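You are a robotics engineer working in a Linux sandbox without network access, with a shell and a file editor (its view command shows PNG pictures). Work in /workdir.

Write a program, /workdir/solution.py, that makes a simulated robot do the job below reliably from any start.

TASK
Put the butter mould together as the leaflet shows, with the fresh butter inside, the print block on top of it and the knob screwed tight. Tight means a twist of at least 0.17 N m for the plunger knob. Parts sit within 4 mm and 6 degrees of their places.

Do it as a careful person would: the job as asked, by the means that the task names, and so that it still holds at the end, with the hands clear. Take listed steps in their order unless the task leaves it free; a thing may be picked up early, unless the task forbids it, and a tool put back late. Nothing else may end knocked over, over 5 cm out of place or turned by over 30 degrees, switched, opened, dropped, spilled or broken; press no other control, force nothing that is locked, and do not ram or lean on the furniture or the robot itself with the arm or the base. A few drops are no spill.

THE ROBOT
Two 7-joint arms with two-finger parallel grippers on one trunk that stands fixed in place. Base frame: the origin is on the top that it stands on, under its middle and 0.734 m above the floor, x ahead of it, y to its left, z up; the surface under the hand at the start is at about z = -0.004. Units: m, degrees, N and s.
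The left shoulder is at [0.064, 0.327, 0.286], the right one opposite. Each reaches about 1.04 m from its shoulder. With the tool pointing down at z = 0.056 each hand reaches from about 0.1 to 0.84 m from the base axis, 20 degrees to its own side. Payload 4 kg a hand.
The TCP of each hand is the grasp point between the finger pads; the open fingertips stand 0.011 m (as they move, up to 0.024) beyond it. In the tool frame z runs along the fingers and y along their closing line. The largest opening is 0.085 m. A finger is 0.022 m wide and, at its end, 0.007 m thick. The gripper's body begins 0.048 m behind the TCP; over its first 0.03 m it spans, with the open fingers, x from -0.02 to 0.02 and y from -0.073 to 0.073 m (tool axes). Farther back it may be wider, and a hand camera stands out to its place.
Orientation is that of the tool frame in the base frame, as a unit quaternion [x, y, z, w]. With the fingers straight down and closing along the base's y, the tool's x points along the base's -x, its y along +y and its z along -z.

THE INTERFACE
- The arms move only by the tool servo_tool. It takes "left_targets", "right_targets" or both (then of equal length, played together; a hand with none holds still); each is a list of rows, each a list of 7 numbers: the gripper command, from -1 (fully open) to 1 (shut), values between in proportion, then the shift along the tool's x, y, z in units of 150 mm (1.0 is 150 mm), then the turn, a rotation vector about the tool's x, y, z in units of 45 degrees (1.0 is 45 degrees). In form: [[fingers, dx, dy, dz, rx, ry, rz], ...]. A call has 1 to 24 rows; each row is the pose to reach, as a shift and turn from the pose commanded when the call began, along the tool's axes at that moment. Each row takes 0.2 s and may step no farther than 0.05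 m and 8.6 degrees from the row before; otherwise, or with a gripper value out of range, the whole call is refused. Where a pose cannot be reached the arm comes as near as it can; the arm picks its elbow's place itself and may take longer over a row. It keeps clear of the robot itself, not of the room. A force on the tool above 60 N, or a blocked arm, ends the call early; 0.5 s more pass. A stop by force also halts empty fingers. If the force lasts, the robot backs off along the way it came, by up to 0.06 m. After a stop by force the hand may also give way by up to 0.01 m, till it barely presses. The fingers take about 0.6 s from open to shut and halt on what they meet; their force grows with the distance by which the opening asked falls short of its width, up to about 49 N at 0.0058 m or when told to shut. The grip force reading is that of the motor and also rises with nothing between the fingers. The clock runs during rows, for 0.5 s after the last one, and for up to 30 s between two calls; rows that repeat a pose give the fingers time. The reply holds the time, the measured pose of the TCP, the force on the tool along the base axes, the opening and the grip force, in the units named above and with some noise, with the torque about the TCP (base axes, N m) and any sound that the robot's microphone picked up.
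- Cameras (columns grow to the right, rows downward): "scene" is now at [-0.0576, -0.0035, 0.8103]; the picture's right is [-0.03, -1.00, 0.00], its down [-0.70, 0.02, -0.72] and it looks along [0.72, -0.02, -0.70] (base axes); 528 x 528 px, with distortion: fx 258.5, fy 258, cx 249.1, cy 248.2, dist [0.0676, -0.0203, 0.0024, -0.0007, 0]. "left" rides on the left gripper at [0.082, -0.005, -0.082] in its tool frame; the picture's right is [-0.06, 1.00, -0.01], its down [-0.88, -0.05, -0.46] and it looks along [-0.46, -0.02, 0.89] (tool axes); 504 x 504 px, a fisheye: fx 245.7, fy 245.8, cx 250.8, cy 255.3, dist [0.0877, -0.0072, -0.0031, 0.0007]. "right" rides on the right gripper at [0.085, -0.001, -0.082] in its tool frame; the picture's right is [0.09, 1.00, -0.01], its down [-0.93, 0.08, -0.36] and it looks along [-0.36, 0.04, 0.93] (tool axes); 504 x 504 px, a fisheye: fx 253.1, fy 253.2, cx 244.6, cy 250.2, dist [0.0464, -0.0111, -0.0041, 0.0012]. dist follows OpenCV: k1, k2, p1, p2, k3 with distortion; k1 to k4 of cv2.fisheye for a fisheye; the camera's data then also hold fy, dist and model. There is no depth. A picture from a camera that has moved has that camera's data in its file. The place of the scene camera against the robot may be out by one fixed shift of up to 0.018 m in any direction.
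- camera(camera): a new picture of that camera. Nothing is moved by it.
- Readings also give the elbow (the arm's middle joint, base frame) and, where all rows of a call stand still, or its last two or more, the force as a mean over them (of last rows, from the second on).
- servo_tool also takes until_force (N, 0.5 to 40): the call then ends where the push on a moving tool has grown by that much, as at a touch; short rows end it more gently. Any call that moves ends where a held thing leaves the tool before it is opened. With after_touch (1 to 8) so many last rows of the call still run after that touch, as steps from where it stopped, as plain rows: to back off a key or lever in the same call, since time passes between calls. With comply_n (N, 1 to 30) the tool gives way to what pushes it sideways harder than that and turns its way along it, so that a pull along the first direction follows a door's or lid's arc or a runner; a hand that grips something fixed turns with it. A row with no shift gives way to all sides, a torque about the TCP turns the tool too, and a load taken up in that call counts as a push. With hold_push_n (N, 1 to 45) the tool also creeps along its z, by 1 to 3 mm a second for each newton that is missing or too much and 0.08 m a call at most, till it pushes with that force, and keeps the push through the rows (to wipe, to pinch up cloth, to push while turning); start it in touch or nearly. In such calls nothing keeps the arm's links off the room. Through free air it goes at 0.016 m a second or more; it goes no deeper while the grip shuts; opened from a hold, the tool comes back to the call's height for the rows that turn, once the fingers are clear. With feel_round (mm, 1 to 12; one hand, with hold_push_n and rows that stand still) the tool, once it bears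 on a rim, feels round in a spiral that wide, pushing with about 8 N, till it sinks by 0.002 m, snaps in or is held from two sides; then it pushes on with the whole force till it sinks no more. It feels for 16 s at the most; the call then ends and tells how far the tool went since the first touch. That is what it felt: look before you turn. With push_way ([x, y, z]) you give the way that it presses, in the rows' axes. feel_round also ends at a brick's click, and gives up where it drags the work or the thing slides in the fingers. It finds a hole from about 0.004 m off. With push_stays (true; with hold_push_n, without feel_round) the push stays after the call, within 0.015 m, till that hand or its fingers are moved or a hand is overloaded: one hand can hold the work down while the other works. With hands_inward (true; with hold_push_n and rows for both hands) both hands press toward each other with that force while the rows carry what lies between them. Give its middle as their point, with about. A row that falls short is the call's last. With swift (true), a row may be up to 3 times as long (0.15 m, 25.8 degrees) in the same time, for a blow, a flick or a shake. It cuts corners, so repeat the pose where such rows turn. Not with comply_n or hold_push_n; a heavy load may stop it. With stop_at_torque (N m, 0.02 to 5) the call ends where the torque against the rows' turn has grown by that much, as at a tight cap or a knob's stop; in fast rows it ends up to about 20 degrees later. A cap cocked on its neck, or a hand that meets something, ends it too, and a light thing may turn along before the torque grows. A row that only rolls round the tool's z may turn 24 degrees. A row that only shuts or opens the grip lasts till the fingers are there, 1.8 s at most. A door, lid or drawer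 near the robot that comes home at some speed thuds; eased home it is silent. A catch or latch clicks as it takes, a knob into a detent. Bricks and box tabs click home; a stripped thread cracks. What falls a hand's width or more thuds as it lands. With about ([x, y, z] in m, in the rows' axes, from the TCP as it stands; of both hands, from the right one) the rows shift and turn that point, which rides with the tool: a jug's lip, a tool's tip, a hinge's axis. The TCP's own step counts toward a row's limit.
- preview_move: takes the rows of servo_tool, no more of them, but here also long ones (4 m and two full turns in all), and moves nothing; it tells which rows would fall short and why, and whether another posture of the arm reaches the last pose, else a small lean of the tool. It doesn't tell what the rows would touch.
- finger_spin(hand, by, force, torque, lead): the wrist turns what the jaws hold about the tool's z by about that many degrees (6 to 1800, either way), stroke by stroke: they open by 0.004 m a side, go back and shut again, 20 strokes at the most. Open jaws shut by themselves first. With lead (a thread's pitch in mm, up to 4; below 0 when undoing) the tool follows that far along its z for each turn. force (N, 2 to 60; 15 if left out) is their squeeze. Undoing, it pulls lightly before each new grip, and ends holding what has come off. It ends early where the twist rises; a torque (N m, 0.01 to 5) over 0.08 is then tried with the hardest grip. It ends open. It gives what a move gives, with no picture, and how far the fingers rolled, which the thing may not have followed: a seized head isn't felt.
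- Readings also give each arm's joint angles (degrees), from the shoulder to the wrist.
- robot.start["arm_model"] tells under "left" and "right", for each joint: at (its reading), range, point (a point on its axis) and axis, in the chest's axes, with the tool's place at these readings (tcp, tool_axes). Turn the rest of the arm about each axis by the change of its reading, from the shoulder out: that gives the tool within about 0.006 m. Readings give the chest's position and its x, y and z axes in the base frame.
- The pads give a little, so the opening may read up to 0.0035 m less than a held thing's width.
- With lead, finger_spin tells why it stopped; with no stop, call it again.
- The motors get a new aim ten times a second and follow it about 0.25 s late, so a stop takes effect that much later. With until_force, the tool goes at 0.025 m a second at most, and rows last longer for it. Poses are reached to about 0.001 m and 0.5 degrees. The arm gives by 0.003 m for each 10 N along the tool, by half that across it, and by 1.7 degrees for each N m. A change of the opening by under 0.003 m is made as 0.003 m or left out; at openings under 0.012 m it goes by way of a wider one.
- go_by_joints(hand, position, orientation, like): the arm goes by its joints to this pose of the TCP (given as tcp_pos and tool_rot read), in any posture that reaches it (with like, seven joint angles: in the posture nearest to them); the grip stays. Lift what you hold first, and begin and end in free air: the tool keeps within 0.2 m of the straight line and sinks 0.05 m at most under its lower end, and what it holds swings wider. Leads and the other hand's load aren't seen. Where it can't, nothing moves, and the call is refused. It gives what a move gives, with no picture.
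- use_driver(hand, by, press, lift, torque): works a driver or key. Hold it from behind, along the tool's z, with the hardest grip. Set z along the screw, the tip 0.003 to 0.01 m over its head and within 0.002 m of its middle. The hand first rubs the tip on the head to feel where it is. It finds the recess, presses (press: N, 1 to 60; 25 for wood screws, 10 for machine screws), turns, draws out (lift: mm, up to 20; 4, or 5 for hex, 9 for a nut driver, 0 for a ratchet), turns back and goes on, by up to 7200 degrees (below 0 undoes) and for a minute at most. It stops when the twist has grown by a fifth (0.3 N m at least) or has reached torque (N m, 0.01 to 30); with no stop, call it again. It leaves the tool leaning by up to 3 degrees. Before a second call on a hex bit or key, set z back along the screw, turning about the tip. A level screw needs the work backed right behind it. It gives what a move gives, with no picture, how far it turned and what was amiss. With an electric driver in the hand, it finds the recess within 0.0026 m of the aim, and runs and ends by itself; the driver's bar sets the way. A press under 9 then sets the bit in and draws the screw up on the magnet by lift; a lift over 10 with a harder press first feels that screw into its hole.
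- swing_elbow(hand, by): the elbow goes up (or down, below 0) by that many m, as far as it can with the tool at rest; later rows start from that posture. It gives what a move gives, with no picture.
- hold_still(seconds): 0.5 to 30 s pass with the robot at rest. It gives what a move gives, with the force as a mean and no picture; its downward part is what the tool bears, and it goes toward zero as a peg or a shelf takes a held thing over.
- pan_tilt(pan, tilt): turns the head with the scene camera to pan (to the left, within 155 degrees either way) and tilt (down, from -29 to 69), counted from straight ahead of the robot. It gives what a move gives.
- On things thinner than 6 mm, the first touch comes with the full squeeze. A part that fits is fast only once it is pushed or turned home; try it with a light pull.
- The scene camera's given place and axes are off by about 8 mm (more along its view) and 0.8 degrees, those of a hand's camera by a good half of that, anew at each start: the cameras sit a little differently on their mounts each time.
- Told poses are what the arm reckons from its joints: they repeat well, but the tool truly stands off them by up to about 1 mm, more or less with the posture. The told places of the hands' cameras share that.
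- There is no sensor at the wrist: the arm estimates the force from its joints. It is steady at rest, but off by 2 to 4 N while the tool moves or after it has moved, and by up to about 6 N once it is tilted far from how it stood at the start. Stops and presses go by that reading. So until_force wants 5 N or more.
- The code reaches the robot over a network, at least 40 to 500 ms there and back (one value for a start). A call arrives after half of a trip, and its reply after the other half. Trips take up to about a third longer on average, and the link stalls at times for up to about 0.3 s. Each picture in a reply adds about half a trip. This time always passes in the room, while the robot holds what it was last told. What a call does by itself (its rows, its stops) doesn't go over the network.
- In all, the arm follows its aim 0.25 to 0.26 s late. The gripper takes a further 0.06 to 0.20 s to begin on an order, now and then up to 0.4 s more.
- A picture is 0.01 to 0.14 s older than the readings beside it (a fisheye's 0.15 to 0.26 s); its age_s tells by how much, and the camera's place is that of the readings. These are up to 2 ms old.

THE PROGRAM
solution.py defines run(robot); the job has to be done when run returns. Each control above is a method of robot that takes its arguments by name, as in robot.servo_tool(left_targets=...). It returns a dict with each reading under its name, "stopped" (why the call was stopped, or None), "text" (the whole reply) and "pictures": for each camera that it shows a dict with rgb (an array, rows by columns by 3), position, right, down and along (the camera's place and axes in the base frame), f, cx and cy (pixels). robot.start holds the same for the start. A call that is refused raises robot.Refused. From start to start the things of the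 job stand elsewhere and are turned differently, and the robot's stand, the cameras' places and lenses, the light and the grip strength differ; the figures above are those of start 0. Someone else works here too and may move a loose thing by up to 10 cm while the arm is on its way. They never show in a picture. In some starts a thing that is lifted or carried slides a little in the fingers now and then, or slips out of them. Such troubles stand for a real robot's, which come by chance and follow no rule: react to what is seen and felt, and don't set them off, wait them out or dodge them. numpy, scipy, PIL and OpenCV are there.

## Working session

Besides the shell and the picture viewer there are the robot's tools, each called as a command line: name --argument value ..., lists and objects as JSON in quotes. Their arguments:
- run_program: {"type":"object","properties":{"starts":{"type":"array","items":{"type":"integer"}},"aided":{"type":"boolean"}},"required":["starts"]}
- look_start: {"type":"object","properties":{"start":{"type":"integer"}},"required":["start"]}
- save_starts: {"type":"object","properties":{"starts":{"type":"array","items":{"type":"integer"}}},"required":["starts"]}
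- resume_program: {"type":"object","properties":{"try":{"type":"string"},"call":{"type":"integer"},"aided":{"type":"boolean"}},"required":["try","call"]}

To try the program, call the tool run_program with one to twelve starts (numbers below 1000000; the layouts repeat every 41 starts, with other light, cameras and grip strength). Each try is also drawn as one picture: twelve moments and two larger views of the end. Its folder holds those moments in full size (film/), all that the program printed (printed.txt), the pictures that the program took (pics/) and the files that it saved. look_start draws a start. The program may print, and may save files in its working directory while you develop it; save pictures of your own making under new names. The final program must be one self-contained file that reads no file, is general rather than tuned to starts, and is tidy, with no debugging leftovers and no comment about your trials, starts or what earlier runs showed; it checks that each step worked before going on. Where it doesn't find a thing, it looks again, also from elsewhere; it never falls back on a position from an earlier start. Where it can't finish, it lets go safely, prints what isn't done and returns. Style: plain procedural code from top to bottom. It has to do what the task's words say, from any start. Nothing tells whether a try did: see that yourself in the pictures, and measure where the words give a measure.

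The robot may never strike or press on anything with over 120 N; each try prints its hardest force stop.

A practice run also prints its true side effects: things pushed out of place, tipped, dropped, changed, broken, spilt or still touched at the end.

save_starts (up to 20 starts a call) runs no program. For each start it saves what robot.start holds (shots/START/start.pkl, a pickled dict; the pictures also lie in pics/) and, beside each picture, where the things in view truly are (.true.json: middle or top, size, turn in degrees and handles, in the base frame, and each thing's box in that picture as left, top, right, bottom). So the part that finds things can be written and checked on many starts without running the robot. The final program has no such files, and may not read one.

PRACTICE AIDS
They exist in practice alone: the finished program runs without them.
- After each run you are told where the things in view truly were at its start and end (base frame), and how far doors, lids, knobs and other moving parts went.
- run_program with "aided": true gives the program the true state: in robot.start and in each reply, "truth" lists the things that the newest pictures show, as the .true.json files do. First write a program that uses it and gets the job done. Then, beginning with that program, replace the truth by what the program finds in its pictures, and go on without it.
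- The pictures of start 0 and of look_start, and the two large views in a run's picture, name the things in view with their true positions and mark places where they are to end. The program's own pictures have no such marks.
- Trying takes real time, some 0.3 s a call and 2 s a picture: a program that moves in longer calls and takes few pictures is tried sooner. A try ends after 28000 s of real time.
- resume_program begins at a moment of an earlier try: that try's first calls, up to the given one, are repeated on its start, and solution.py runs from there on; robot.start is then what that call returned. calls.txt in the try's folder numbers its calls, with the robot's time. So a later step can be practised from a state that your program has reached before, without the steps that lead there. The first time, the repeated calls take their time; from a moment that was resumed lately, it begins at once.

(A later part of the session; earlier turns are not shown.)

View /workdir/view/m.png

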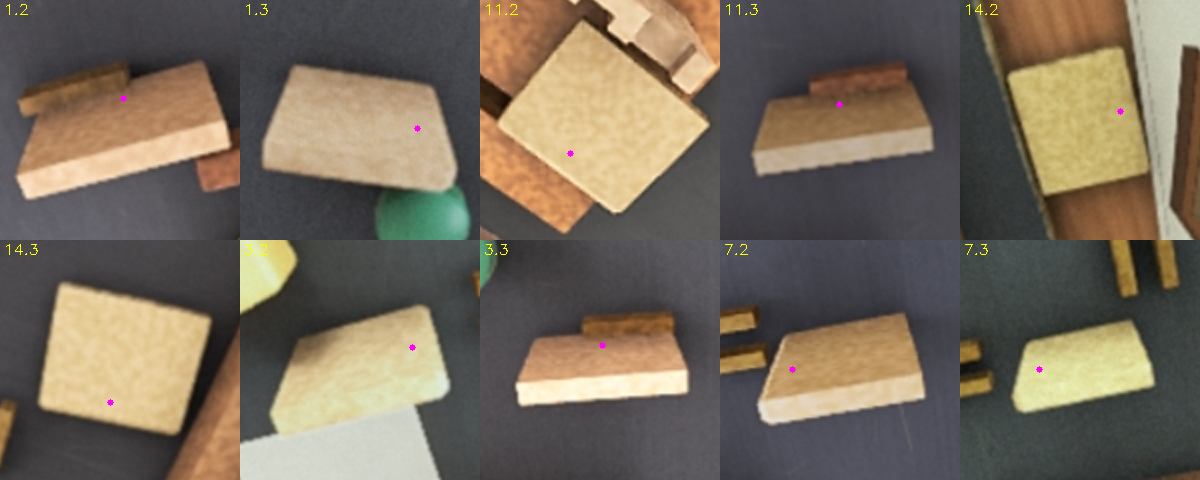

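```bash
cd /workdir && wc -l src/*.py && cat src/a_head.py src/b_vision.py
```

```text
  230 src/a_head.py
  268 src/b_vision.py
  204 src/c_find.py
  224 src/d_motion.py
  133 src/e_survey.py
  506 src/f_job.py
 1565 total
"""Puts the butter mould together: sides, ends, yokes, butter, print block, knob.

Every part is found and measured by fitting its edges to the hand cameras' pictures.
Poses are 4 x 4 matrices in the base frame; lengths are in metres, shapes in millimetres.
"""
from functools import lru_cache
from itertools import islice, product
from types import SimpleNamespace

import cv2
import numpy as np
from numpy.linalg import inv, norm
from scipy.ndimage import uniform_filter
from scipy.spatial.transform import Rotation

HANDS = ("right", "left")
OTHER = {"right": "left", "left": "right"}
X, Y, Z = np.eye(3)

job = SimpleNamespace()


# ---------------------------------------------------------------- poses

def shift(x=0.0, y=0.0, z=0.0):
    pose = np.eye(4)
    pose[:3, 3] = x, y, z
    return pose


def twist(step):
    """The pose for a shift and a rotation vector."""
    pose = shift(*step[:3])
    pose[:3, :3] = cv2.Rodrigues(np.array(step[3:6], float))[0]
    return pose


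def turn(axis, degrees):
    return twist([0, 0, 0, *(np.radians(degrees) * axis)])


def about(point, motion):
    """The same motion, made about a point instead of the origin."""
    return shift(*point) @ motion @ shift(*-point)


def moved(pose, points):
    return np.asarray(points) @ pose[:3, :3].T + pose[:3, 3]


def rotation_vector(pose):
    return Rotation.from_matrix(pose[:3, :3]).as_rotvec()


def angle_between(a, b):
    return np.degrees(norm(rotation_vector(inv(a) @ b)))


def heading(vector):
    return np.degrees(np.arctan2(vector[1], vector[0]))


def lean(vector):
    """Degrees between a unit vector and straight up."""
    return np.degrees(np.arccos(np.clip(vector[2], -1, 1)))


# ---------------------------------------------------------------- shapes
# A part's origin is under its middle as it stands; x is its length and y its thickness.

def mirrored(axis, *boxes):
    twins = [list(box) for box in boxes]
    for twin in twins:
        twin[2 * axis:2 * axis + 2] = -twin[2 * axis + 1], -twin[2 * axis]
    return [*boxes, *twins]


def lathed(*rings):
    angles = np.linspace(0, 2 * np.pi, 32, endpoint=False)
    return np.array([(r * np.cos(a), r * np.sin(a), z) for r, z in rings for a in angles])


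def rounded_block(half, radius):
    ways = np.array([way for way in product((0, 0.5, 1), repeat=3) if max(way) == 1])
    corner = np.subtract(half, radius) + radius * ways / norm(ways, axis=1)[:, None]
    return np.vstack([corner * signs for signs in product((-1, 1), repeat=3)]) + half[2] * Z


SHARP = {
    "board": [[-435, 435, -170, 170, -12, 0]],
    "leaflet": [[-210, 210, 0, 3, 0, 297]],
    "base": [[-110, 110, -65, 65, 0, 18], [-90.8, 90.8, -27, 27, 18, 30],
             *mirrored(1, [-90.8, 90.8, 39, 65, 18, 30]), *mirrored(0, [90.8, 110, -65, 65, 18, 30])],
    "side": [[-49.8, 49.8, -5.5, 5.5, 1.8, 66], [-88, 88, -3.5, 3.5, 0, 1.8],
             *mirrored(0, [49.8, 60.3, -5.5, 5.5, 1.8, 12], [49.8, 60.3, -5.5, 1.5, 12, 66],
                       [60.3, 67.3, -5.5, 5.5, 1.8, 66], [67.3, 82.7, -5.5, 5.5, 1.8, 58],
                       [82.7, 90, -5.5, 5.5, 1.8, 66])],
    "end": [[-31, 31, -4.5, 4.5, 2.1, 54], [-29, 29, -2.5, 2.5, 0, 2.1]],
    "yoke": [[-39.4, 39.4, -7, 7, 15, 30], *mirrored(0, [39.4, 52.8, -7, 7, 1.6, 30])],
    "print block": [[-49.4, 49.4, -26.5, 26.5, 2.2, 28]],
}
ROUND = {
    "butter": [rounded_block((48, 25.5, 20), 3.5)],
    "knob": [lathed((17, 20.3), (17, 31.8), (14, 34.7), (6, 36.8)), lathed((11, 0), (11, 24))],
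}
UNSEEN = {
    "board": mirrored(0, [218, 318, 87, 113, 0, 12], [186, 211, -23, 13, 0, 12]),
    "leaflet": [[-210, 210, 3, 60, 0, 290]],
    "print block": [[-3.5, 3.5, -3.5, 3.5, 28, 40]],
    "butter": [[-46.3, 46.3, -23.8, 23.8, 1.7, 38.3]],
    "knob": [[-11.8, 11.8, -11.8, 11.8, 20.5, 32], [-15.5, 15.5, -6, 6, 20.5, 32],
             [-6, 6, -15.5, 15.5, 20.5, 32], [-7.5, 7.5, -7.5, 7.5, 0.2, 35]],
}
# The blocks of a part that the jaws may take.
CORES = {
    "side": [[-90, 90, -5.5, 5.5, 0, 66]],
    "end": [[-31, 31, -4.5, 4.5, 0, 54]],
    "yoke": [[-52.8, 52.8, -7, 7, 15, 30]],
    "butter": [[-48, 48, -25.5, 25.5, 0, 40]],
    "print block": [[-49.4, 49.4, -26.5, 26.5, 0, 28]],
    "knob": [[-17, 17, -17, 17, 17, 37], [-11, 11, -11, 11, -5, 17]],
}


def scaled(kind, millimetres):
    return np.array(millimetres, float) * (0.001 if kind == "leaflet" else 0.001 * job.scale)


def solid(kind):
    """Boxes (box, axis, low or high) that fill a part."""
    return scaled(kind, SHARP.get(kind, []) + UNSEEN.get(kind, [])).reshape(-1, 3, 2)


@lru_cache(None)
def nominal_corners(kind):
    if kind in ROUND:
        return np.vstack(ROUND[kind])
    return np.array([corner for box in SHARP[kind] for corner in product(*np.reshape(box, (3, 2)))])


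def size(kind):
    return scaled(kind, nominal_corners(kind).max(0) * (2, 2, 1))


def cores(kind):
    return scaled(kind, CORES[kind]).reshape(-1, 3, 2)


def middle(part):
    return moved(part.pose, size(part.kind)[2] / 2 * Z)


def new_part(kind, pose=None):
    return SimpleNamespace(kind=kind, pose=pose, seat=None)


def gap_to_boxes(points, boxes):
    """Each point's distance from the nearest box; below 0 inside one."""
    beyond = np.maximum(boxes[:, :, 0] - points[:, None], points[:, None] - boxes[:, :, 1])
    return (norm(np.maximum(beyond, 0), axis=2) + np.minimum(beyond.max(2), 0)).min(1)


@lru_cache(None)
def sharp_edges(kind):
    """Short strokes along a part's outer edges, in millimetres.

    A stroke is four points: its two ends, and a point just beside it on each face that meets there.
    """
    boxes = np.reshape(SHARP[kind], (-1, 3, 2)).astype(float)
    spacing = 24 if kind in ("board", "leaflet") else 6
    strokes = []
    for box, axis in product(boxes, range(3)):
        across = [a for a in range(3) if a != axis]
        count = max(1, round(np.ptp(box[axis]) / spacing))
        marks = np.linspace(*box[axis], 4 * count + 1)[1::2].reshape(-1, 2)
        for place, ends in product(product(*box[across]), marks):
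            stroke = np.zeros((4, 3))
            stroke[:, across], stroke[:, axis] = place, (*ends, ends.mean(), ends.mean())
            stroke[[2, 3], across] += 0.02 * np.sign(box[across].mean(1) - place)
            around = np.repeat(stroke[:2], 4, axis=0)
            around[:, across] += list(product((-0.1, 0.1), repeat=2)) * 2
            if (gap_to_boxes(around, boxes) < 0).sum() == 2:
                strokes.append(stroke)
    return np.array(strokes)


def outline(cloud, eye):
    """Strokes along the outline of a convex cloud of points, as seen from eye."""
    rays = cloud - eye
    ahead = rays.mean(0) / norm(rays.mean(0))
    flat = rays @ np.linalg.svd(ahead[None])[2][1:].T / (rays @ ahead)[:, None]
    rim = cloud[cv2.convexHull((1000 * flat).astype(np.float32), returnPoints=False)[:, 0]]
    rim = np.vstack([rim, rim[:1]])
    way = np.r_[0, np.cumsum(norm(np.diff(rim, axis=0), axis=1))]
    marks = np.arange(0.001, way[-1] - 0.001, 0.004)[:, None] + (-0.001, 0.001)
    ends = np.stack([np.interp(marks, way, rim[:, axis]) for axis in range(3)], -1)
    beside = 0.999 * ends.mean(1, keepdims=True) + 0.001 * cloud.mean(0)
    return np.hstack([ends, beside, beside])


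def finger_reach(opening):
    """How far the fingertips stand beyond the TCP; they swing forward as they close."""
    return np.sqrt(0.05715 ** 2 - (opening / 2 - 0.0049) ** 2) - 0.0325


def hand_boxes(opening):
    """The fingers, the gripper, the wrist and the camera in the tool frame."""
    tip, half = finger_reach(opening), opening / 2
    fingers = mirrored(1, [-0.011, 0.011, half, half + 0.0075, tip - 0.02, tip],
                       [-0.011, 0.011, half, half + 0.014, tip - 0.038, tip - 0.02],
                       [-0.019, 0.019, half, half + 0.032, tip - 0.062, tip - 0.038])
    wide = 0.06 + 0.3 * half
    return np.reshape(fingers + [[-0.02, 0.02, -wide, wide, -0.1, tip - 0.06],
                                 [-0.045, 0.045, -0.045, 0.045, -0.33, -0.075],
                                 [0.04, 0.11, -0.025, 0.025, -0.14, -0.092]], (-1, 3, 2))


def hidden(points, eye, pose, boxes):
    """Which points the boxes, placed at pose, hide from eye."""
    back = inv(pose)
    starts = moved(back, points)
    rays = moved(back, eye) - starts + 1e-12
    enter, leave = np.zeros((len(boxes), len(points))), np.ones((len(boxes), len(points)))
    for axis in range(3):
        low = (boxes[:, axis, :1] + 5e-5 - starts[:, axis]) / rays[:, axis]
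        high = (boxes[:, axis, 1:] - 5e-5 - starts[:, axis]) / rays[:, axis]
        enter, leave = np.maximum(enter, np.minimum(low, high)), np.minimum(leave, np.maximum(low, high))
    return ((enter < leave) & (leave < 1)).any(0)


# ---------------------------------------------------------------- pictures

# Ranges of brightness, redness and yellowness against the black board, as logarithms.
PALE_WOOD = (-0.2, 1.5), (0.0, 0.32), (0.16, 0.6)
TINTS = {
    "board": ((-0.6, 0.2), (-0.25, 0.12), (-0.3, 0.12)),
    "leaflet": ((0.3, 2.0), (-0.2, 0.2), (-0.2, 0.2)),
    "base": ((-1.0, 1.0), (0.15, 0.55), (0.2, 0.9)),
    "side": PALE_WOOD, "end": PALE_WOOD, "print block": PALE_WOOD,
    "yoke": ((-1.2, 0.6), (0.28, 0.9), (0.1, 0.85)),
    "butter": ((0.1, 1.5), (-0.05, 0.18), (0.24, 1.4)),
    "knob": ((-0.5, 1.3), (-1.3, -0.16), (0.05, 0.6)),
}


def make_view(name, picture, hands):
    """A picture with its lens, its told pose and the hands (pose, opening) that may be in the way."""
    told = shift(*picture["position"])
    axes = np.column_stack([picture["right"], picture["down"], picture["along"]])
    told[:3, :3] = Rotation.from_matrix(axes).as_matrix()
    return SimpleNamespace(name=name, lens=picture, told=told, slip=np.eye(4), hands=hands, black=None,
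                           image=np.asarray(picture["rgb"], np.float32))


def camera_pose(view):
    return view.told @ job.mount[view.name] @ view.slip


def project(view, points):
    x, y, z = np.moveaxis(moved(inv(camera_pose(view)), points), -1, 0)
    lens, k = view.lens, view.lens["dist"]
    if lens["model"] == "fisheye":
        radius = np.hypot(x, y) + 1e-12
        angle = np.minimum(np.arctan2(radius, z), 1.6)
        a2 = angle * angle
        stretch = angle * (1 + a2 * (k[0] + a2 * (k[1] + a2 * (k[2] + a2 * k[3])))) / radius
        u, v = x * stretch, y * stretch
    else:
        z = np.maximum(z, np.hypot(x, y) / 1.7 + 1e-9)
        x, y = x / z, y / z
        r2 = x * x + y * y
        stretch = 1 + r2 * (k[0] + r2 * (k[1] + r2 * k[4]))
        u = x * stretch + 2 * k[2] * x * y + k[3] * (r2 + 2 * x * x)
        v = y * stretch + 2 * k[3] * x * y + k[2] * (r2 + 2 * y * y)
    return np.stack([lens["f"] * u + lens["cx"], lens["fy"] * v + lens["cy"]], -1)


def in_picture(view, pixels):
    half = np.array(view.image.shape[1::-1]) / 2
    x, y = np.abs(pixels[..., 0] - half[0]), np.abs(pixels[..., 1] - half[1])
    rim = 1.1 * half[0] if view.lens["model"] == "fisheye" else np.inf
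    return (x < half[0] - 6) & (y < half[1] - 6) & (np.hypot(x, y) < rim)


def sample(image, pixels, method=cv2.INTER_LINEAR):
    if not len(pixels):
        return np.zeros(pixels.shape[:-1] + image.shape[2:])
    grid = pixels.reshape(len(pixels), -1, 2).astype(np.float32)
    values = cv2.remap(image, grid, None, method, borderMode=cv2.BORDER_REPLICATE)
    return values.reshape(pixels.shape[:-1] + image.shape[2:])


def in_sight(view, points, parts=()):
    """Which points are in the picture and hidden neither by a hand nor by one of the parts."""
    eye = camera_pose(view)[:3, 3]
    seen = in_picture(view, project(view, points))
    screens = [(pose, hand_boxes(opening) + (-0.002, 0.002)) for pose, opening in view.hands]
    for pose, boxes in screens + [(part.pose, solid(part.kind)) for part in parts]:
        seen[seen] = ~hidden(points[seen], eye, pose, boxes)
    return seen


def others(part):
    """All parts whose place is known, but for this one."""
    return [other for other in job.parts if other is not part and other.pose is not None]


def level_grid(centre, half, cell):
    """Points (row, column, xyz) on the x-y plane of the pose centre."""
    x, y = np.meshgrid(*(np.arange(-round(h / cell), round(h / cell) + 1) * cell for h in half))
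    return moved(centre, np.dstack([x, y, 0 * x]))


def black_level(view):
    """The board's colour in this view; before the board is found, that of the dark grey pixels."""
    if view.black is not None:
        return view.black
    if job.board.pose is not None:
        points = level_grid(job.board.pose, (0.38, 0.14), 0.02).reshape(-1, 3)
        points = points[in_sight(view, points, others(None))]
        if len(points) > 20:
            view.black = np.median(sample(view.image, project(view, points)), axis=0)
            return view.black
    pixels = view.image[::4, ::4].reshape(-1, 3)
    dark = (pixels.max(1) < 120) & (pixels.min(1) > 35) & (np.ptp(pixels, axis=1) < 22)
    return np.percentile(np.vstack([pixels[dark], (70, 70, 70)]), 60, axis=0)


def likeness(view, kind, colours):
    """From 0 to 1: how well these colours suit that kind of part. An overexposed channel may truly be brighter."""
    red, green, blue = np.moveaxis(np.log((colours + 10) / (black_level(view) + 10)), -1, 0)
    more_red, more_green, _ = np.moveaxis(np.clip((colours - 238) / 50, 0, 0.25), -1, 0)
    measures = (green, 0, 0.2), (red - green, more_red, 0.08), (green - blue, more_green, 0.08)
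    result = 1.0
    for (value, more, slack), (low, high) in zip(measures, TINTS[kind]):
        result = result * np.clip(1 + np.minimum(value + more - low, high - value) / slack, 0, 1)
    return result


def squash(part):
    """Factors on a part's length, thickness and height: held butter is as narrow as the jaws."""
    if part.kind != "butter" or not job.held or job.held.part is not part:
        return np.ones(3)
    line = np.abs(inv(part.pose) @ tool(job.held.hand))[:3, 1]
    return 1 - line * (1 - opening(job.held.hand) / job.held.width)


def visible_edges(view, part):
    if part.kind in SHARP:
        strokes = moved(part.pose, scaled(part.kind, sharp_edges(part.kind)))
    else:
        eye = camera_pose(view)[:3, 3]
        clouds = [moved(part.pose, scaled(part.kind, cloud) * squash(part)) for cloud in ROUND[part.kind]]
        strokes = np.vstack([outline(cloud, eye) for cloud in clouds])
    ends = project(view, strokes)
    strokes = strokes[norm(ends[:, 1] - ends[:, 0], axis=1) > 0.7]
    return strokes[in_sight(view, strokes.mean(1), [part] + others(part))]


def find_edges(view, kind, strokes, reach):
    """Searches across each stroke for an edge that has the part's colour where its faces are.

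    Gives the strokes' normals in the picture, the way to the edges, their contrast and their colour's likeness.
    Ways count in pixels, but from close up in steps of about 0.8 mm.
    """
    pixels = project(view, strokes)
    ray = camera_pose(view)[:3, 3] - strokes.mean((0, 1))
    zoom = max(1, 0.2 / norm(ray))
    along = pixels[:, 1] - pixels[:, 0]
    normal = zoom * along[:, ::-1] * (-1, 1) / norm(along, axis=1)[:, None]
    steps = np.arange(-reach - 1.5, reach + 1.51, 0.5)
    line = pixels[:, :1] + along[:, None] * np.linspace(-0.2, 1.2, 5)[:, None]
    profile = sample(view.image, line[:, :, None] + normal[:, None, None] * steps[:, None], cv2.INTER_CUBIC).mean(1)
    slope = norm(profile[:, 3:-1] - profile[:, 1:-3], axis=2) / (profile.mean((1, 2))[:, None] + 40)
    before, here, after = slope[:, :-2], slope[:, 1:-1], slope[:, 2:]
    peaks = here * (here >= before) * (here >= after)
    colour = likeness(view, kind, np.maximum(profile, 0))
    if lean(ray / norm(ray)) > 45:  # seen from low down, a top may glare as white as paper
        colour = np.maximum(colour, 0.8 * likeness(view, "leaflet", np.maximum(profile, 0)))
    ahead = ((pixels[:, 2:] - project(view, strokes[:, :2].mean(1))[:, None]) * normal[:, None]).sum(2) > 0
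    faces = np.where(ahead[..., None], colour[:, None, 6:], colour[:, None, :-6])
    merit = peaks * (faces.min(1) + 0.1) * np.exp(-(steps[3:-3] / reach) ** 2)
    best = np.arange(len(strokes)), merit.argmax(1)
    between = 0.25 * (before - after)[best] / np.minimum((before - 2 * here + after)[best], -1e-9)
    miss = steps[3:-3][best[1]] + np.clip(between, -0.25, 0.25)
    return normal / zoom ** 2, miss, peaks[best], faces.mean(1)[best]


# ---------------------------------------------------------------- fitting shapes to pictures

def spread(millimetres, degrees, axes=np.eye(4)):
    """The weight of a belief that a pose is right to within so much along and about the given axes."""
    sigma = np.r_[np.ones(3) * millimetres / 1000, np.radians(np.ones(3) * degrees)]
    frame = np.kron(np.eye(2), axes[:3, :3])
    return frame @ np.diag(sigma ** -2) @ frame.T


def edge_equations(view, part, reach):
    """How the edges' misses change with the part's pose, the camera's pose and the scale; the misses; weights."""
    strokes = visible_edges(view, part)
    if len(strokes) < 3:
        return None
    normal, miss, contrast, colour = find_edges(view, part.kind, strokes, reach)
    points, camera = strokes.mean(1), camera_pose(view)
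    nudged = project(view, points[:, None] + 1e-5 * np.eye(3)) - project(view, points)[:, None]
    pull = (nudged * normal[:, None]).sum(2) / 1e-5
    by_part = np.hstack([pull, np.cross(points - middle(part), pull)])
    by_camera = -np.hstack([pull @ camera[:3, :3], np.cross(points - camera[:3, 3], pull) @ camera[:3, :3]])
    by_scale = (pull * (points - part.pose[:3, 3])).sum(1)[:, None]
    weight = np.clip(contrast / 0.25 - 0.15, 0, 1) ** 2 * (4 * colour ** 2 + 0.2)
    return np.hstack([by_part, by_camera, by_camera, by_scale]), miss, weight


def fit(views, parts, beliefs, reaches=(5, 4, 3, 2, 2), calibrate=False):
    """Moves the parts until their edges lie on those in the views.

    Each view may slip a little against its told pose. With calibrate, the cameras' mounts
    and the common scale of the parts are fitted as well.
    """
    loose = 1 if calibrate else 1e-4
    blocks = [*beliefs, *(spread(12, 0.8) if view.name == "scene" else spread(0.6, 0.1) for view in views),
              *(spread(4 * loose, 0.5 * loose) for _ in job.mount)]
    prior = np.zeros((6 * len(blocks) + 1,) * 2)
    slots = np.arange(6 * len(blocks)).reshape(-1, 6)
    for slot, block in zip(slots, blocks):
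        prior[np.ix_(slot, slot)] = block
    prior[-1, -1] = (0.04 * loose) ** -2
    view_slots = slots[len(parts):len(parts) + len(views)]
    mount_slots = dict(zip(job.mount, slots[-len(job.mount):]))
    gone = np.zeros(len(prior))
    for view, slot in zip(views, view_slots):
        gone[slot] = *view.slip[:3, 3], *rotation_vector(view.slip)
    for reach in reaches:
        equations = []
        for (view, view_slot), (part, part_slot) in product(zip(views, view_slots), zip(parts, slots)):
            found = edge_equations(view, part, reach)
            if found:
                equations.append((np.r_[part_slot, view_slot, mount_slots[view.name], len(prior) - 1], *found))
        step = np.zeros(len(prior))
        for softness in (reach / 2, reach / 4, reach / 5):
            matrix, wanted = prior.copy(), -prior @ gone
            for slot, slopes, miss, weight in equations:
                weight = weight / (1 + ((miss - slopes @ step[slot]) / softness) ** 2)
                matrix[np.ix_(slot, slot)] += slopes.T @ (slopes * weight[:, None])
                wanted[slot] += slopes.T @ (miss * weight)
            step = np.linalg.solve(matrix, wanted)
        gone += step
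        for part, slot in zip(parts, slots):
            part.pose = about(middle(part), twist(step[slot])) @ part.pose
        for view, slot in zip(views, view_slots):
            view.slip = view.slip @ twist(step[slot])
        if calibrate:
            job.mount = {name: job.mount[name] @ twist(step[slot]) for name, slot in mount_slots.items()}
            job.scale *= 1 + step[-1]


def copies(views):
    """Views to try a guess on, so that a wrong guess leaves the originals as they are."""
    return [SimpleNamespace(**vars(view)) for view in views]


def match(views, part):
    """The share of a part's visible edges that the views bear out. None if it is out of sight."""
    hits = []
    for view in views:
        strokes = visible_edges(view, part)
        if len(strokes):
            _, miss, contrast, colour = find_edges(view, part.kind, strokes, 2)
            hits.extend(colour * np.clip(contrast / 0.06 - 0.5, 0, 1) * np.exp(-(miss / 0.9) ** 4))
    return np.mean(hits) if len(hits) >= 12 else None


def grain(image):
    """Edge strength (0 to 1) and direction (the doubled angle of the gradient) at each pixel, as two channels."""
    gx, gy = cv2.Sobel(image, -1, 1, 0) / 8, cv2.Sobel(image, -1, 0, 1) / 8
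    xx, xy, yy, light = (cv2.transform(term, np.ones((1, 3))) for term in (gx * gx, gx * gy, gy * gy, image))
    level = xx + yy + (0.03 * light + 3) ** 2
    return np.dstack([(xx - yy) / level, 2 * xy / level])


def best_pose(views, part, poses):
    """Of many poses near the part's own, the one whose edges agree best with the views."""
    motions = np.array(poses) @ inv(part.pose)
    scores = np.zeros(len(poses))
    for view in views:
        strokes = visible_edges(view, part)[:, :2]
        if len(strokes):
            points = np.einsum("pij,sej->psei", motions[:, :3, :3], strokes) + motions[:, None, None, :3, 3]
            ends = project(view, points)
            along, pixels = ends[:, :, 1] - ends[:, :, 0], ends.mean(2)
            angle = 2 * np.arctan2(along[..., 1], along[..., 0])
            blur = 1.5 * max(1, 0.2 / norm(camera_pose(view)[:3, 3] - strokes.mean((0, 1))))
            edges = sample(cv2.GaussianBlur(grain(view.image), (0, 0), blur), pixels) * blur
            agree = -edges[..., 0] * np.cos(angle) - edges[..., 1] * np.sin(angle)
            scores += (agree * in_picture(view, pixels)).sum(1)
    return poses[scores.argmax()]
```

```bash
cd /workdir && cat src/c_find.py
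```

```text
# ---------------------------------------------------------------- finding things

FLIPS = [np.eye(4), turn(Z, 180), turn(X, 180), turn(Y, 180)]
RESTS = [np.eye(4), turn(X, 90), turn(Y, 90)]


def plan_view(views, kind, centre, half, cell):
    """What the views show on a level plane, averaged: edges (two channels) and likeness to that kind."""
    points = level_grid(centre, half, cell)
    coarse = cv2.resize(points, None, fx=0.25, fy=0.25)
    total, count = 0.0, 0.2
    for view in views:
        seen = in_sight(view, coarse.reshape(-1, 3), others(None)).reshape(coarse.shape[:2]).astype(np.float32)
        seen = cv2.resize(seen, points.shape[1::-1]) > 0.99
        image = sample(view.image, project(view, points))
        total = total + np.dstack([grain(image), likeness(view, kind, image)]) * seen[..., None]
        count = count + seen[..., None]
    return (total / count).astype(np.float32)


def find_rectangles(views, kind, sides, centre, half, cell, most):
    """The likeliest poses of a rectangle of that kind's colour on the plane of centre, best first."""
    plan = plan_view(views, kind, centre, half, cell)
    length, width = np.asarray(sides) / cell
    long_run, short_run = (int(side * 0.45) * 2 + 1 for side in (length, width))
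    found = []
    for yaw in np.arange(0, 180, np.clip(130 / max(length, width), 1.5, 6)):
        c, s = np.cos(np.radians(yaw)), np.sin(np.radians(yaw))
        spin, old_middle = np.array([[c, s], [-s, c]]), (np.array(plan.shape[1::-1]) - 1) / 2
        new_middle = np.ceil(np.abs(spin) @ old_middle).astype(int) + 4
        turned = cv2.warpAffine(plan, np.c_[spin, new_middle - spin @ old_middle], tuple(2 * new_middle + 1))
        across = cv2.GaussianBlur(turned[..., 0] * float(c * c - s * s) + turned[..., 1] * float(2 * c * s), (3, 3), 0.6)
        flanks, tips = cv2.blur(-across, (long_run, 1)), cv2.blur(across, (1, short_run))
        edges = np.array([np.roll(flanks, way * round(width / 2), 0) for way in (-1, 1)]
                         + [np.roll(tips, way * round(length / 2), 1) for way in (-1, 1)])
        score = cv2.blur(turned[..., 2], (long_run, short_run)) ** 2 * (edges.mean(0) + edges.min(0) + 0.1)
        for _ in range(most):
            _, top, _, spot = cv2.minMaxLoc(score)
            found.append((top, centre @ turn(Z, yaw) @ shift(*(spot - new_middle) * cell)))
            cv2.circle(score, spot, round(0.025 / cell), -1, -1)
    poses = []
    for top, pose in sorted(found, key=lambda entry: -entry[0]):
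        if top > 0.015 and all(norm(pose[:3, 3] - kept[:3, 3]) > 0.015 for kept in poses):
            poses.append(pose)
    return poses[:most]


def flipped(part, flip):
    return part.pose @ about(size(part.kind)[2] / 2 * Z, flip)


def try_pose(views, kind, pose, belief):
    """Fits a guess; gives how well it matches then, and the fitted part."""
    views, guess = copies(views), new_part(kind, pose)
    fit(views, [guess], [belief], (6, 4, 3, 2))
    return match(views, guess) or 0.0, guess


def overlaps(guess):
    """Whether a guess stands where another part is known to be."""
    low, high = solid(guess.kind)[0].T
    points = moved(guess.pose, low + (high - low) * list(product((0.25, 0.5, 0.75), repeat=3)))
    return any((gap_to_boxes(moved(inv(part.pose), points), solid(part.kind)) < 0).mean() > 0.2
               for part in others(None))


def face_grooves(views, side):
    """Turns a side's pose end for end if the views show its grooves on the other face."""
    def evidence(pose):
        guess, total = new_part("side", pose), 0.0
        for view in views:
            strokes = visible_edges(view, guess)
            local = moved(inv(pose), strokes.mean(1)) / scaled("side", 1)
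            upright = np.abs((strokes[:, 1] - strokes[:, 0]) @ pose[:3, 2]) > 1e-4
            strokes = strokes[(np.abs(np.abs(local[:, 0]) - 55) < 5.1) & (upright | (np.abs(local[:, 1]) < 5))]
            if len(strokes):
                total += np.clip(find_edges(view, "side", strokes, 1.5)[2] - 0.04, 0, 0.25).sum()
        return total

    poses, side.pose = [side.pose, flipped(side, FLIPS[1])], None
    side.pose = max(poses, key=evidence)


def candidates(views, kind, centre, half, rest):
    """Guesses (match, part) for a part that rests that way up on the plane of centre."""
    extent = np.abs(rest[:3, :3]) @ size(kind)
    lying = rest is not RESTS[0]
    ways = FLIPS[:1]
    if kind == "side" or lying and kind in ("yoke", "print block"):
        ways = FLIPS[:2]
    elif lying and kind == "knob":
        ways = [turn(Z, yaw) for yaw in range(0, 360, 45)]
    guesses = []
    for top in find_rectangles(views, kind, extent[:2], centre @ shift(z=extent[2] - 0.001), half, 0.002, 12):
        near = sorted(views, key=lambda view: norm(view.told[:2, 3] - top[:2, 3]))[:8]
        for way in ways:
            pose = top @ shift(z=0.001 - extent[2] / 2) @ way @ rest @ shift(z=-size(kind)[2] / 2)
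            if len(guesses) < 5 * len(ways) and not overlaps(new_part(kind, pose)):
                guesses.append(try_pose(near, kind, pose, spread(4, 4)))
    return guesses


def unexplained(view):
    """A mask that is 0 on the edges of the known parts and on the leaflet's drawings."""
    mask = np.ones(view.image.shape[:2], np.float32)
    for part in others(None):
        ends = project(view, visible_edges(view, part)[:, :2])
        lines = np.rint(1.5 * ends - 0.5 * ends[:, ::-1]).astype(np.int32)
        cv2.polylines(mask, list(lines), False, 0, 5)
        if part is job.leaflet:
            page = level_grid(part.pose @ turn(X, 90) @ shift(y=0.16), (0.2, 0.13), 0.005).reshape(-1, 3)
            for pixel in project(view, page[in_sight(view, page)]).astype(int):
                cv2.circle(mask, pixel.tolist(), 6, 0, -1)
    return mask


def space_view(views, kind, points):
    """What the views show at each point of a grid (x, y, z, xyz), averaged.

    The first nine channels are a quadratic form: how clear an edge is along a direction. The last is the likeness.
    """
    total, count = np.zeros((points.size // 3, 10), np.float32), 1.0
    for view in views:
        pixels, colour = project(view, points), likeness(view, kind, view.image).astype(np.float32)
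        weight = cv2.dilate(colour, np.ones((5, 5))) * unexplained(view)
        edges = cv2.GaussianBlur(grain(view.image) * weight[..., None], (0, 0), 1.8)
        values = sample(np.dstack([edges, colour]), pixels).reshape(-1, 3)
        steps = np.stack(np.gradient((pixels @ (1, 1j)).astype(np.complex64)), -1).reshape(-1, 3)
        steps /= norm(steps, axis=1)[:, None] / 2
        form = (steps[:, None] * steps[:, :, None] * (1j * values[:, 1] - values[:, 0])[:, None, None]).real
        seen = in_sight(view, points.reshape(-1, 3), others(None))[:, None]
        total += np.c_[form.reshape(-1, 9), values[:, 2]] * seen
        count = count + seen
    return (total / count).astype(np.float32)


def find_blocks(views, kind, centre, half, most):
    """The likeliest poses of a part's core anywhere over the plane of centre, any way up; best first.

    Many random poses are scored on the edges and colours in space, and the better ones climb by random steps.
    """
    cell, random = 0.004, np.random.default_rng(len(views))
    ranges = [np.arange(low, high, cell) for low, high in ((-half, half), (-half, half), (-0.016, 0.15))]
    points = moved(centre, np.stack(np.meshgrid(*ranges, indexing="ij"), -1))
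    space, shape = space_view(views, kind, points), points.shape[:3]
    sides = np.ptp(cores(kind)[0], axis=1)
    inner = sides * list(product((-0.3, 0.3), repeat=3))
    rims = [sides * [np.roll((along, *corner), axis) for corner in product((-0.5, 0.5), repeat=2)
                     for along in np.linspace(-0.5, 0.5, 2 * int(side / 0.025) + 3)[1::2]]
            for axis, side in enumerate(sides)]

    def values(spots, turns, offsets, channels):
        cells = np.rint(spots[:, :, None] + turns @ offsets.T / cell).astype(int)
        return space[np.ravel_multi_index(tuple(cells.swapaxes(0, 1)), shape, "clip"), channels].mean(1)

    def score(spots, turns):
        forms = (values(spots, turns, rim, slice(9)).reshape(-1, 3, 3) for rim in rims)
        edges = [np.einsum("ni,nij,nj->n", way, form, way) for way, form in zip(turns.transpose(2, 0, 1), forms)]
        return np.sqrt(values(spots, turns, inner, 9)) * (np.minimum(sides, 0.05) @ np.sqrt(np.maximum(edges, 1e-4)))

    busy = uniform_filter(norm(space[:, :9], axis=1).reshape(shape) ** 2, round(np.median(sides) / cell) + 3)
    chance = np.abs(busy).ravel() * space[:, 9].astype(float) ** 3 + 1e-12
    pool = []
    for rest in RESTS * 2 + [None] * 6:
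        spots = np.column_stack(np.unravel_index(random.choice(len(space), 30000, p=chance / chance.sum()), shape))
        turns = Rotation.from_quat(random.normal(size=(len(spots), 4)) * (1 if rest is None else (0, 0, 1, 1))).as_matrix()
        turns = turns if rest is None else turns @ rest[:3, :3]
        scores = score(spots, turns)
        best = np.argsort(-scores)[:250]
        pool.append((spots[best].astype(float), turns[best], scores[best]))
    spots, turns, scores = map(np.concatenate, zip(*pool))
    for stride in np.geomspace(3, 0.5, 120):
        steps = stride * random.normal(size=(len(spots), 6)) * (random.random((len(spots), 6)) < 0.4)
        new_spots = spots + np.einsum("nij,nj->ni", turns, steps[:, :3])
        new_turns = turns @ Rotation.from_rotvec(2 * cell * steps[:, 3:] / np.sqrt(sides @ sides - sides ** 2)).as_matrix()
        new_scores = score(new_spots, new_turns)
        better = new_scores > scores
        spots[better], turns[better], scores[better] = new_spots[better], new_turns[better], new_scores[better]
    poses = []
    while len(poses) < most and scores.max() > 0:
        best, pose = scores.argmax(), np.eye(4)
        pose[:3, :3], pose[:3, 3] = turns[best], cell * spots[best] + [marks[0] for marks in ranges]
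        poses.append(centre @ pose)
        scores[cell * norm(spots - spots[best], axis=1) < 0.004 + 0.004 * len(poses)] = 0
    return poses


def find_board(views):
    """Places the board roughly, its x toward the left hand and its y toward the robot."""
    poses = find_rectangles(views, "board", size("board")[:2], shift(0.45, 0, 0.007), (0.65, 0.7), 0.008, 1)
    job.board.pose = poses[0] if poses else None


def find_leaflet(views):
    """Places the leaflet, which leans back from the board's near edge."""
    def standing(along, away, yaw):
        return job.board.pose @ shift(along, size("board")[1] / 2 + away, -0.008) @ turn(Z, yaw) @ turn(X, -29)

    job.leaflet.pose = standing(0, 0.05, 0)
    ranges = np.arange(-0.14, 0.141, 0.007), np.arange(0.015, 0.11, 0.005), np.arange(-16, 17, 2)
    job.leaflet.pose = best_pose(views, job.leaflet, [standing(*place) for place in product(*ranges)])
    fit(copies(views), [job.leaflet], [spread((5, 5, 1), 1)])
```

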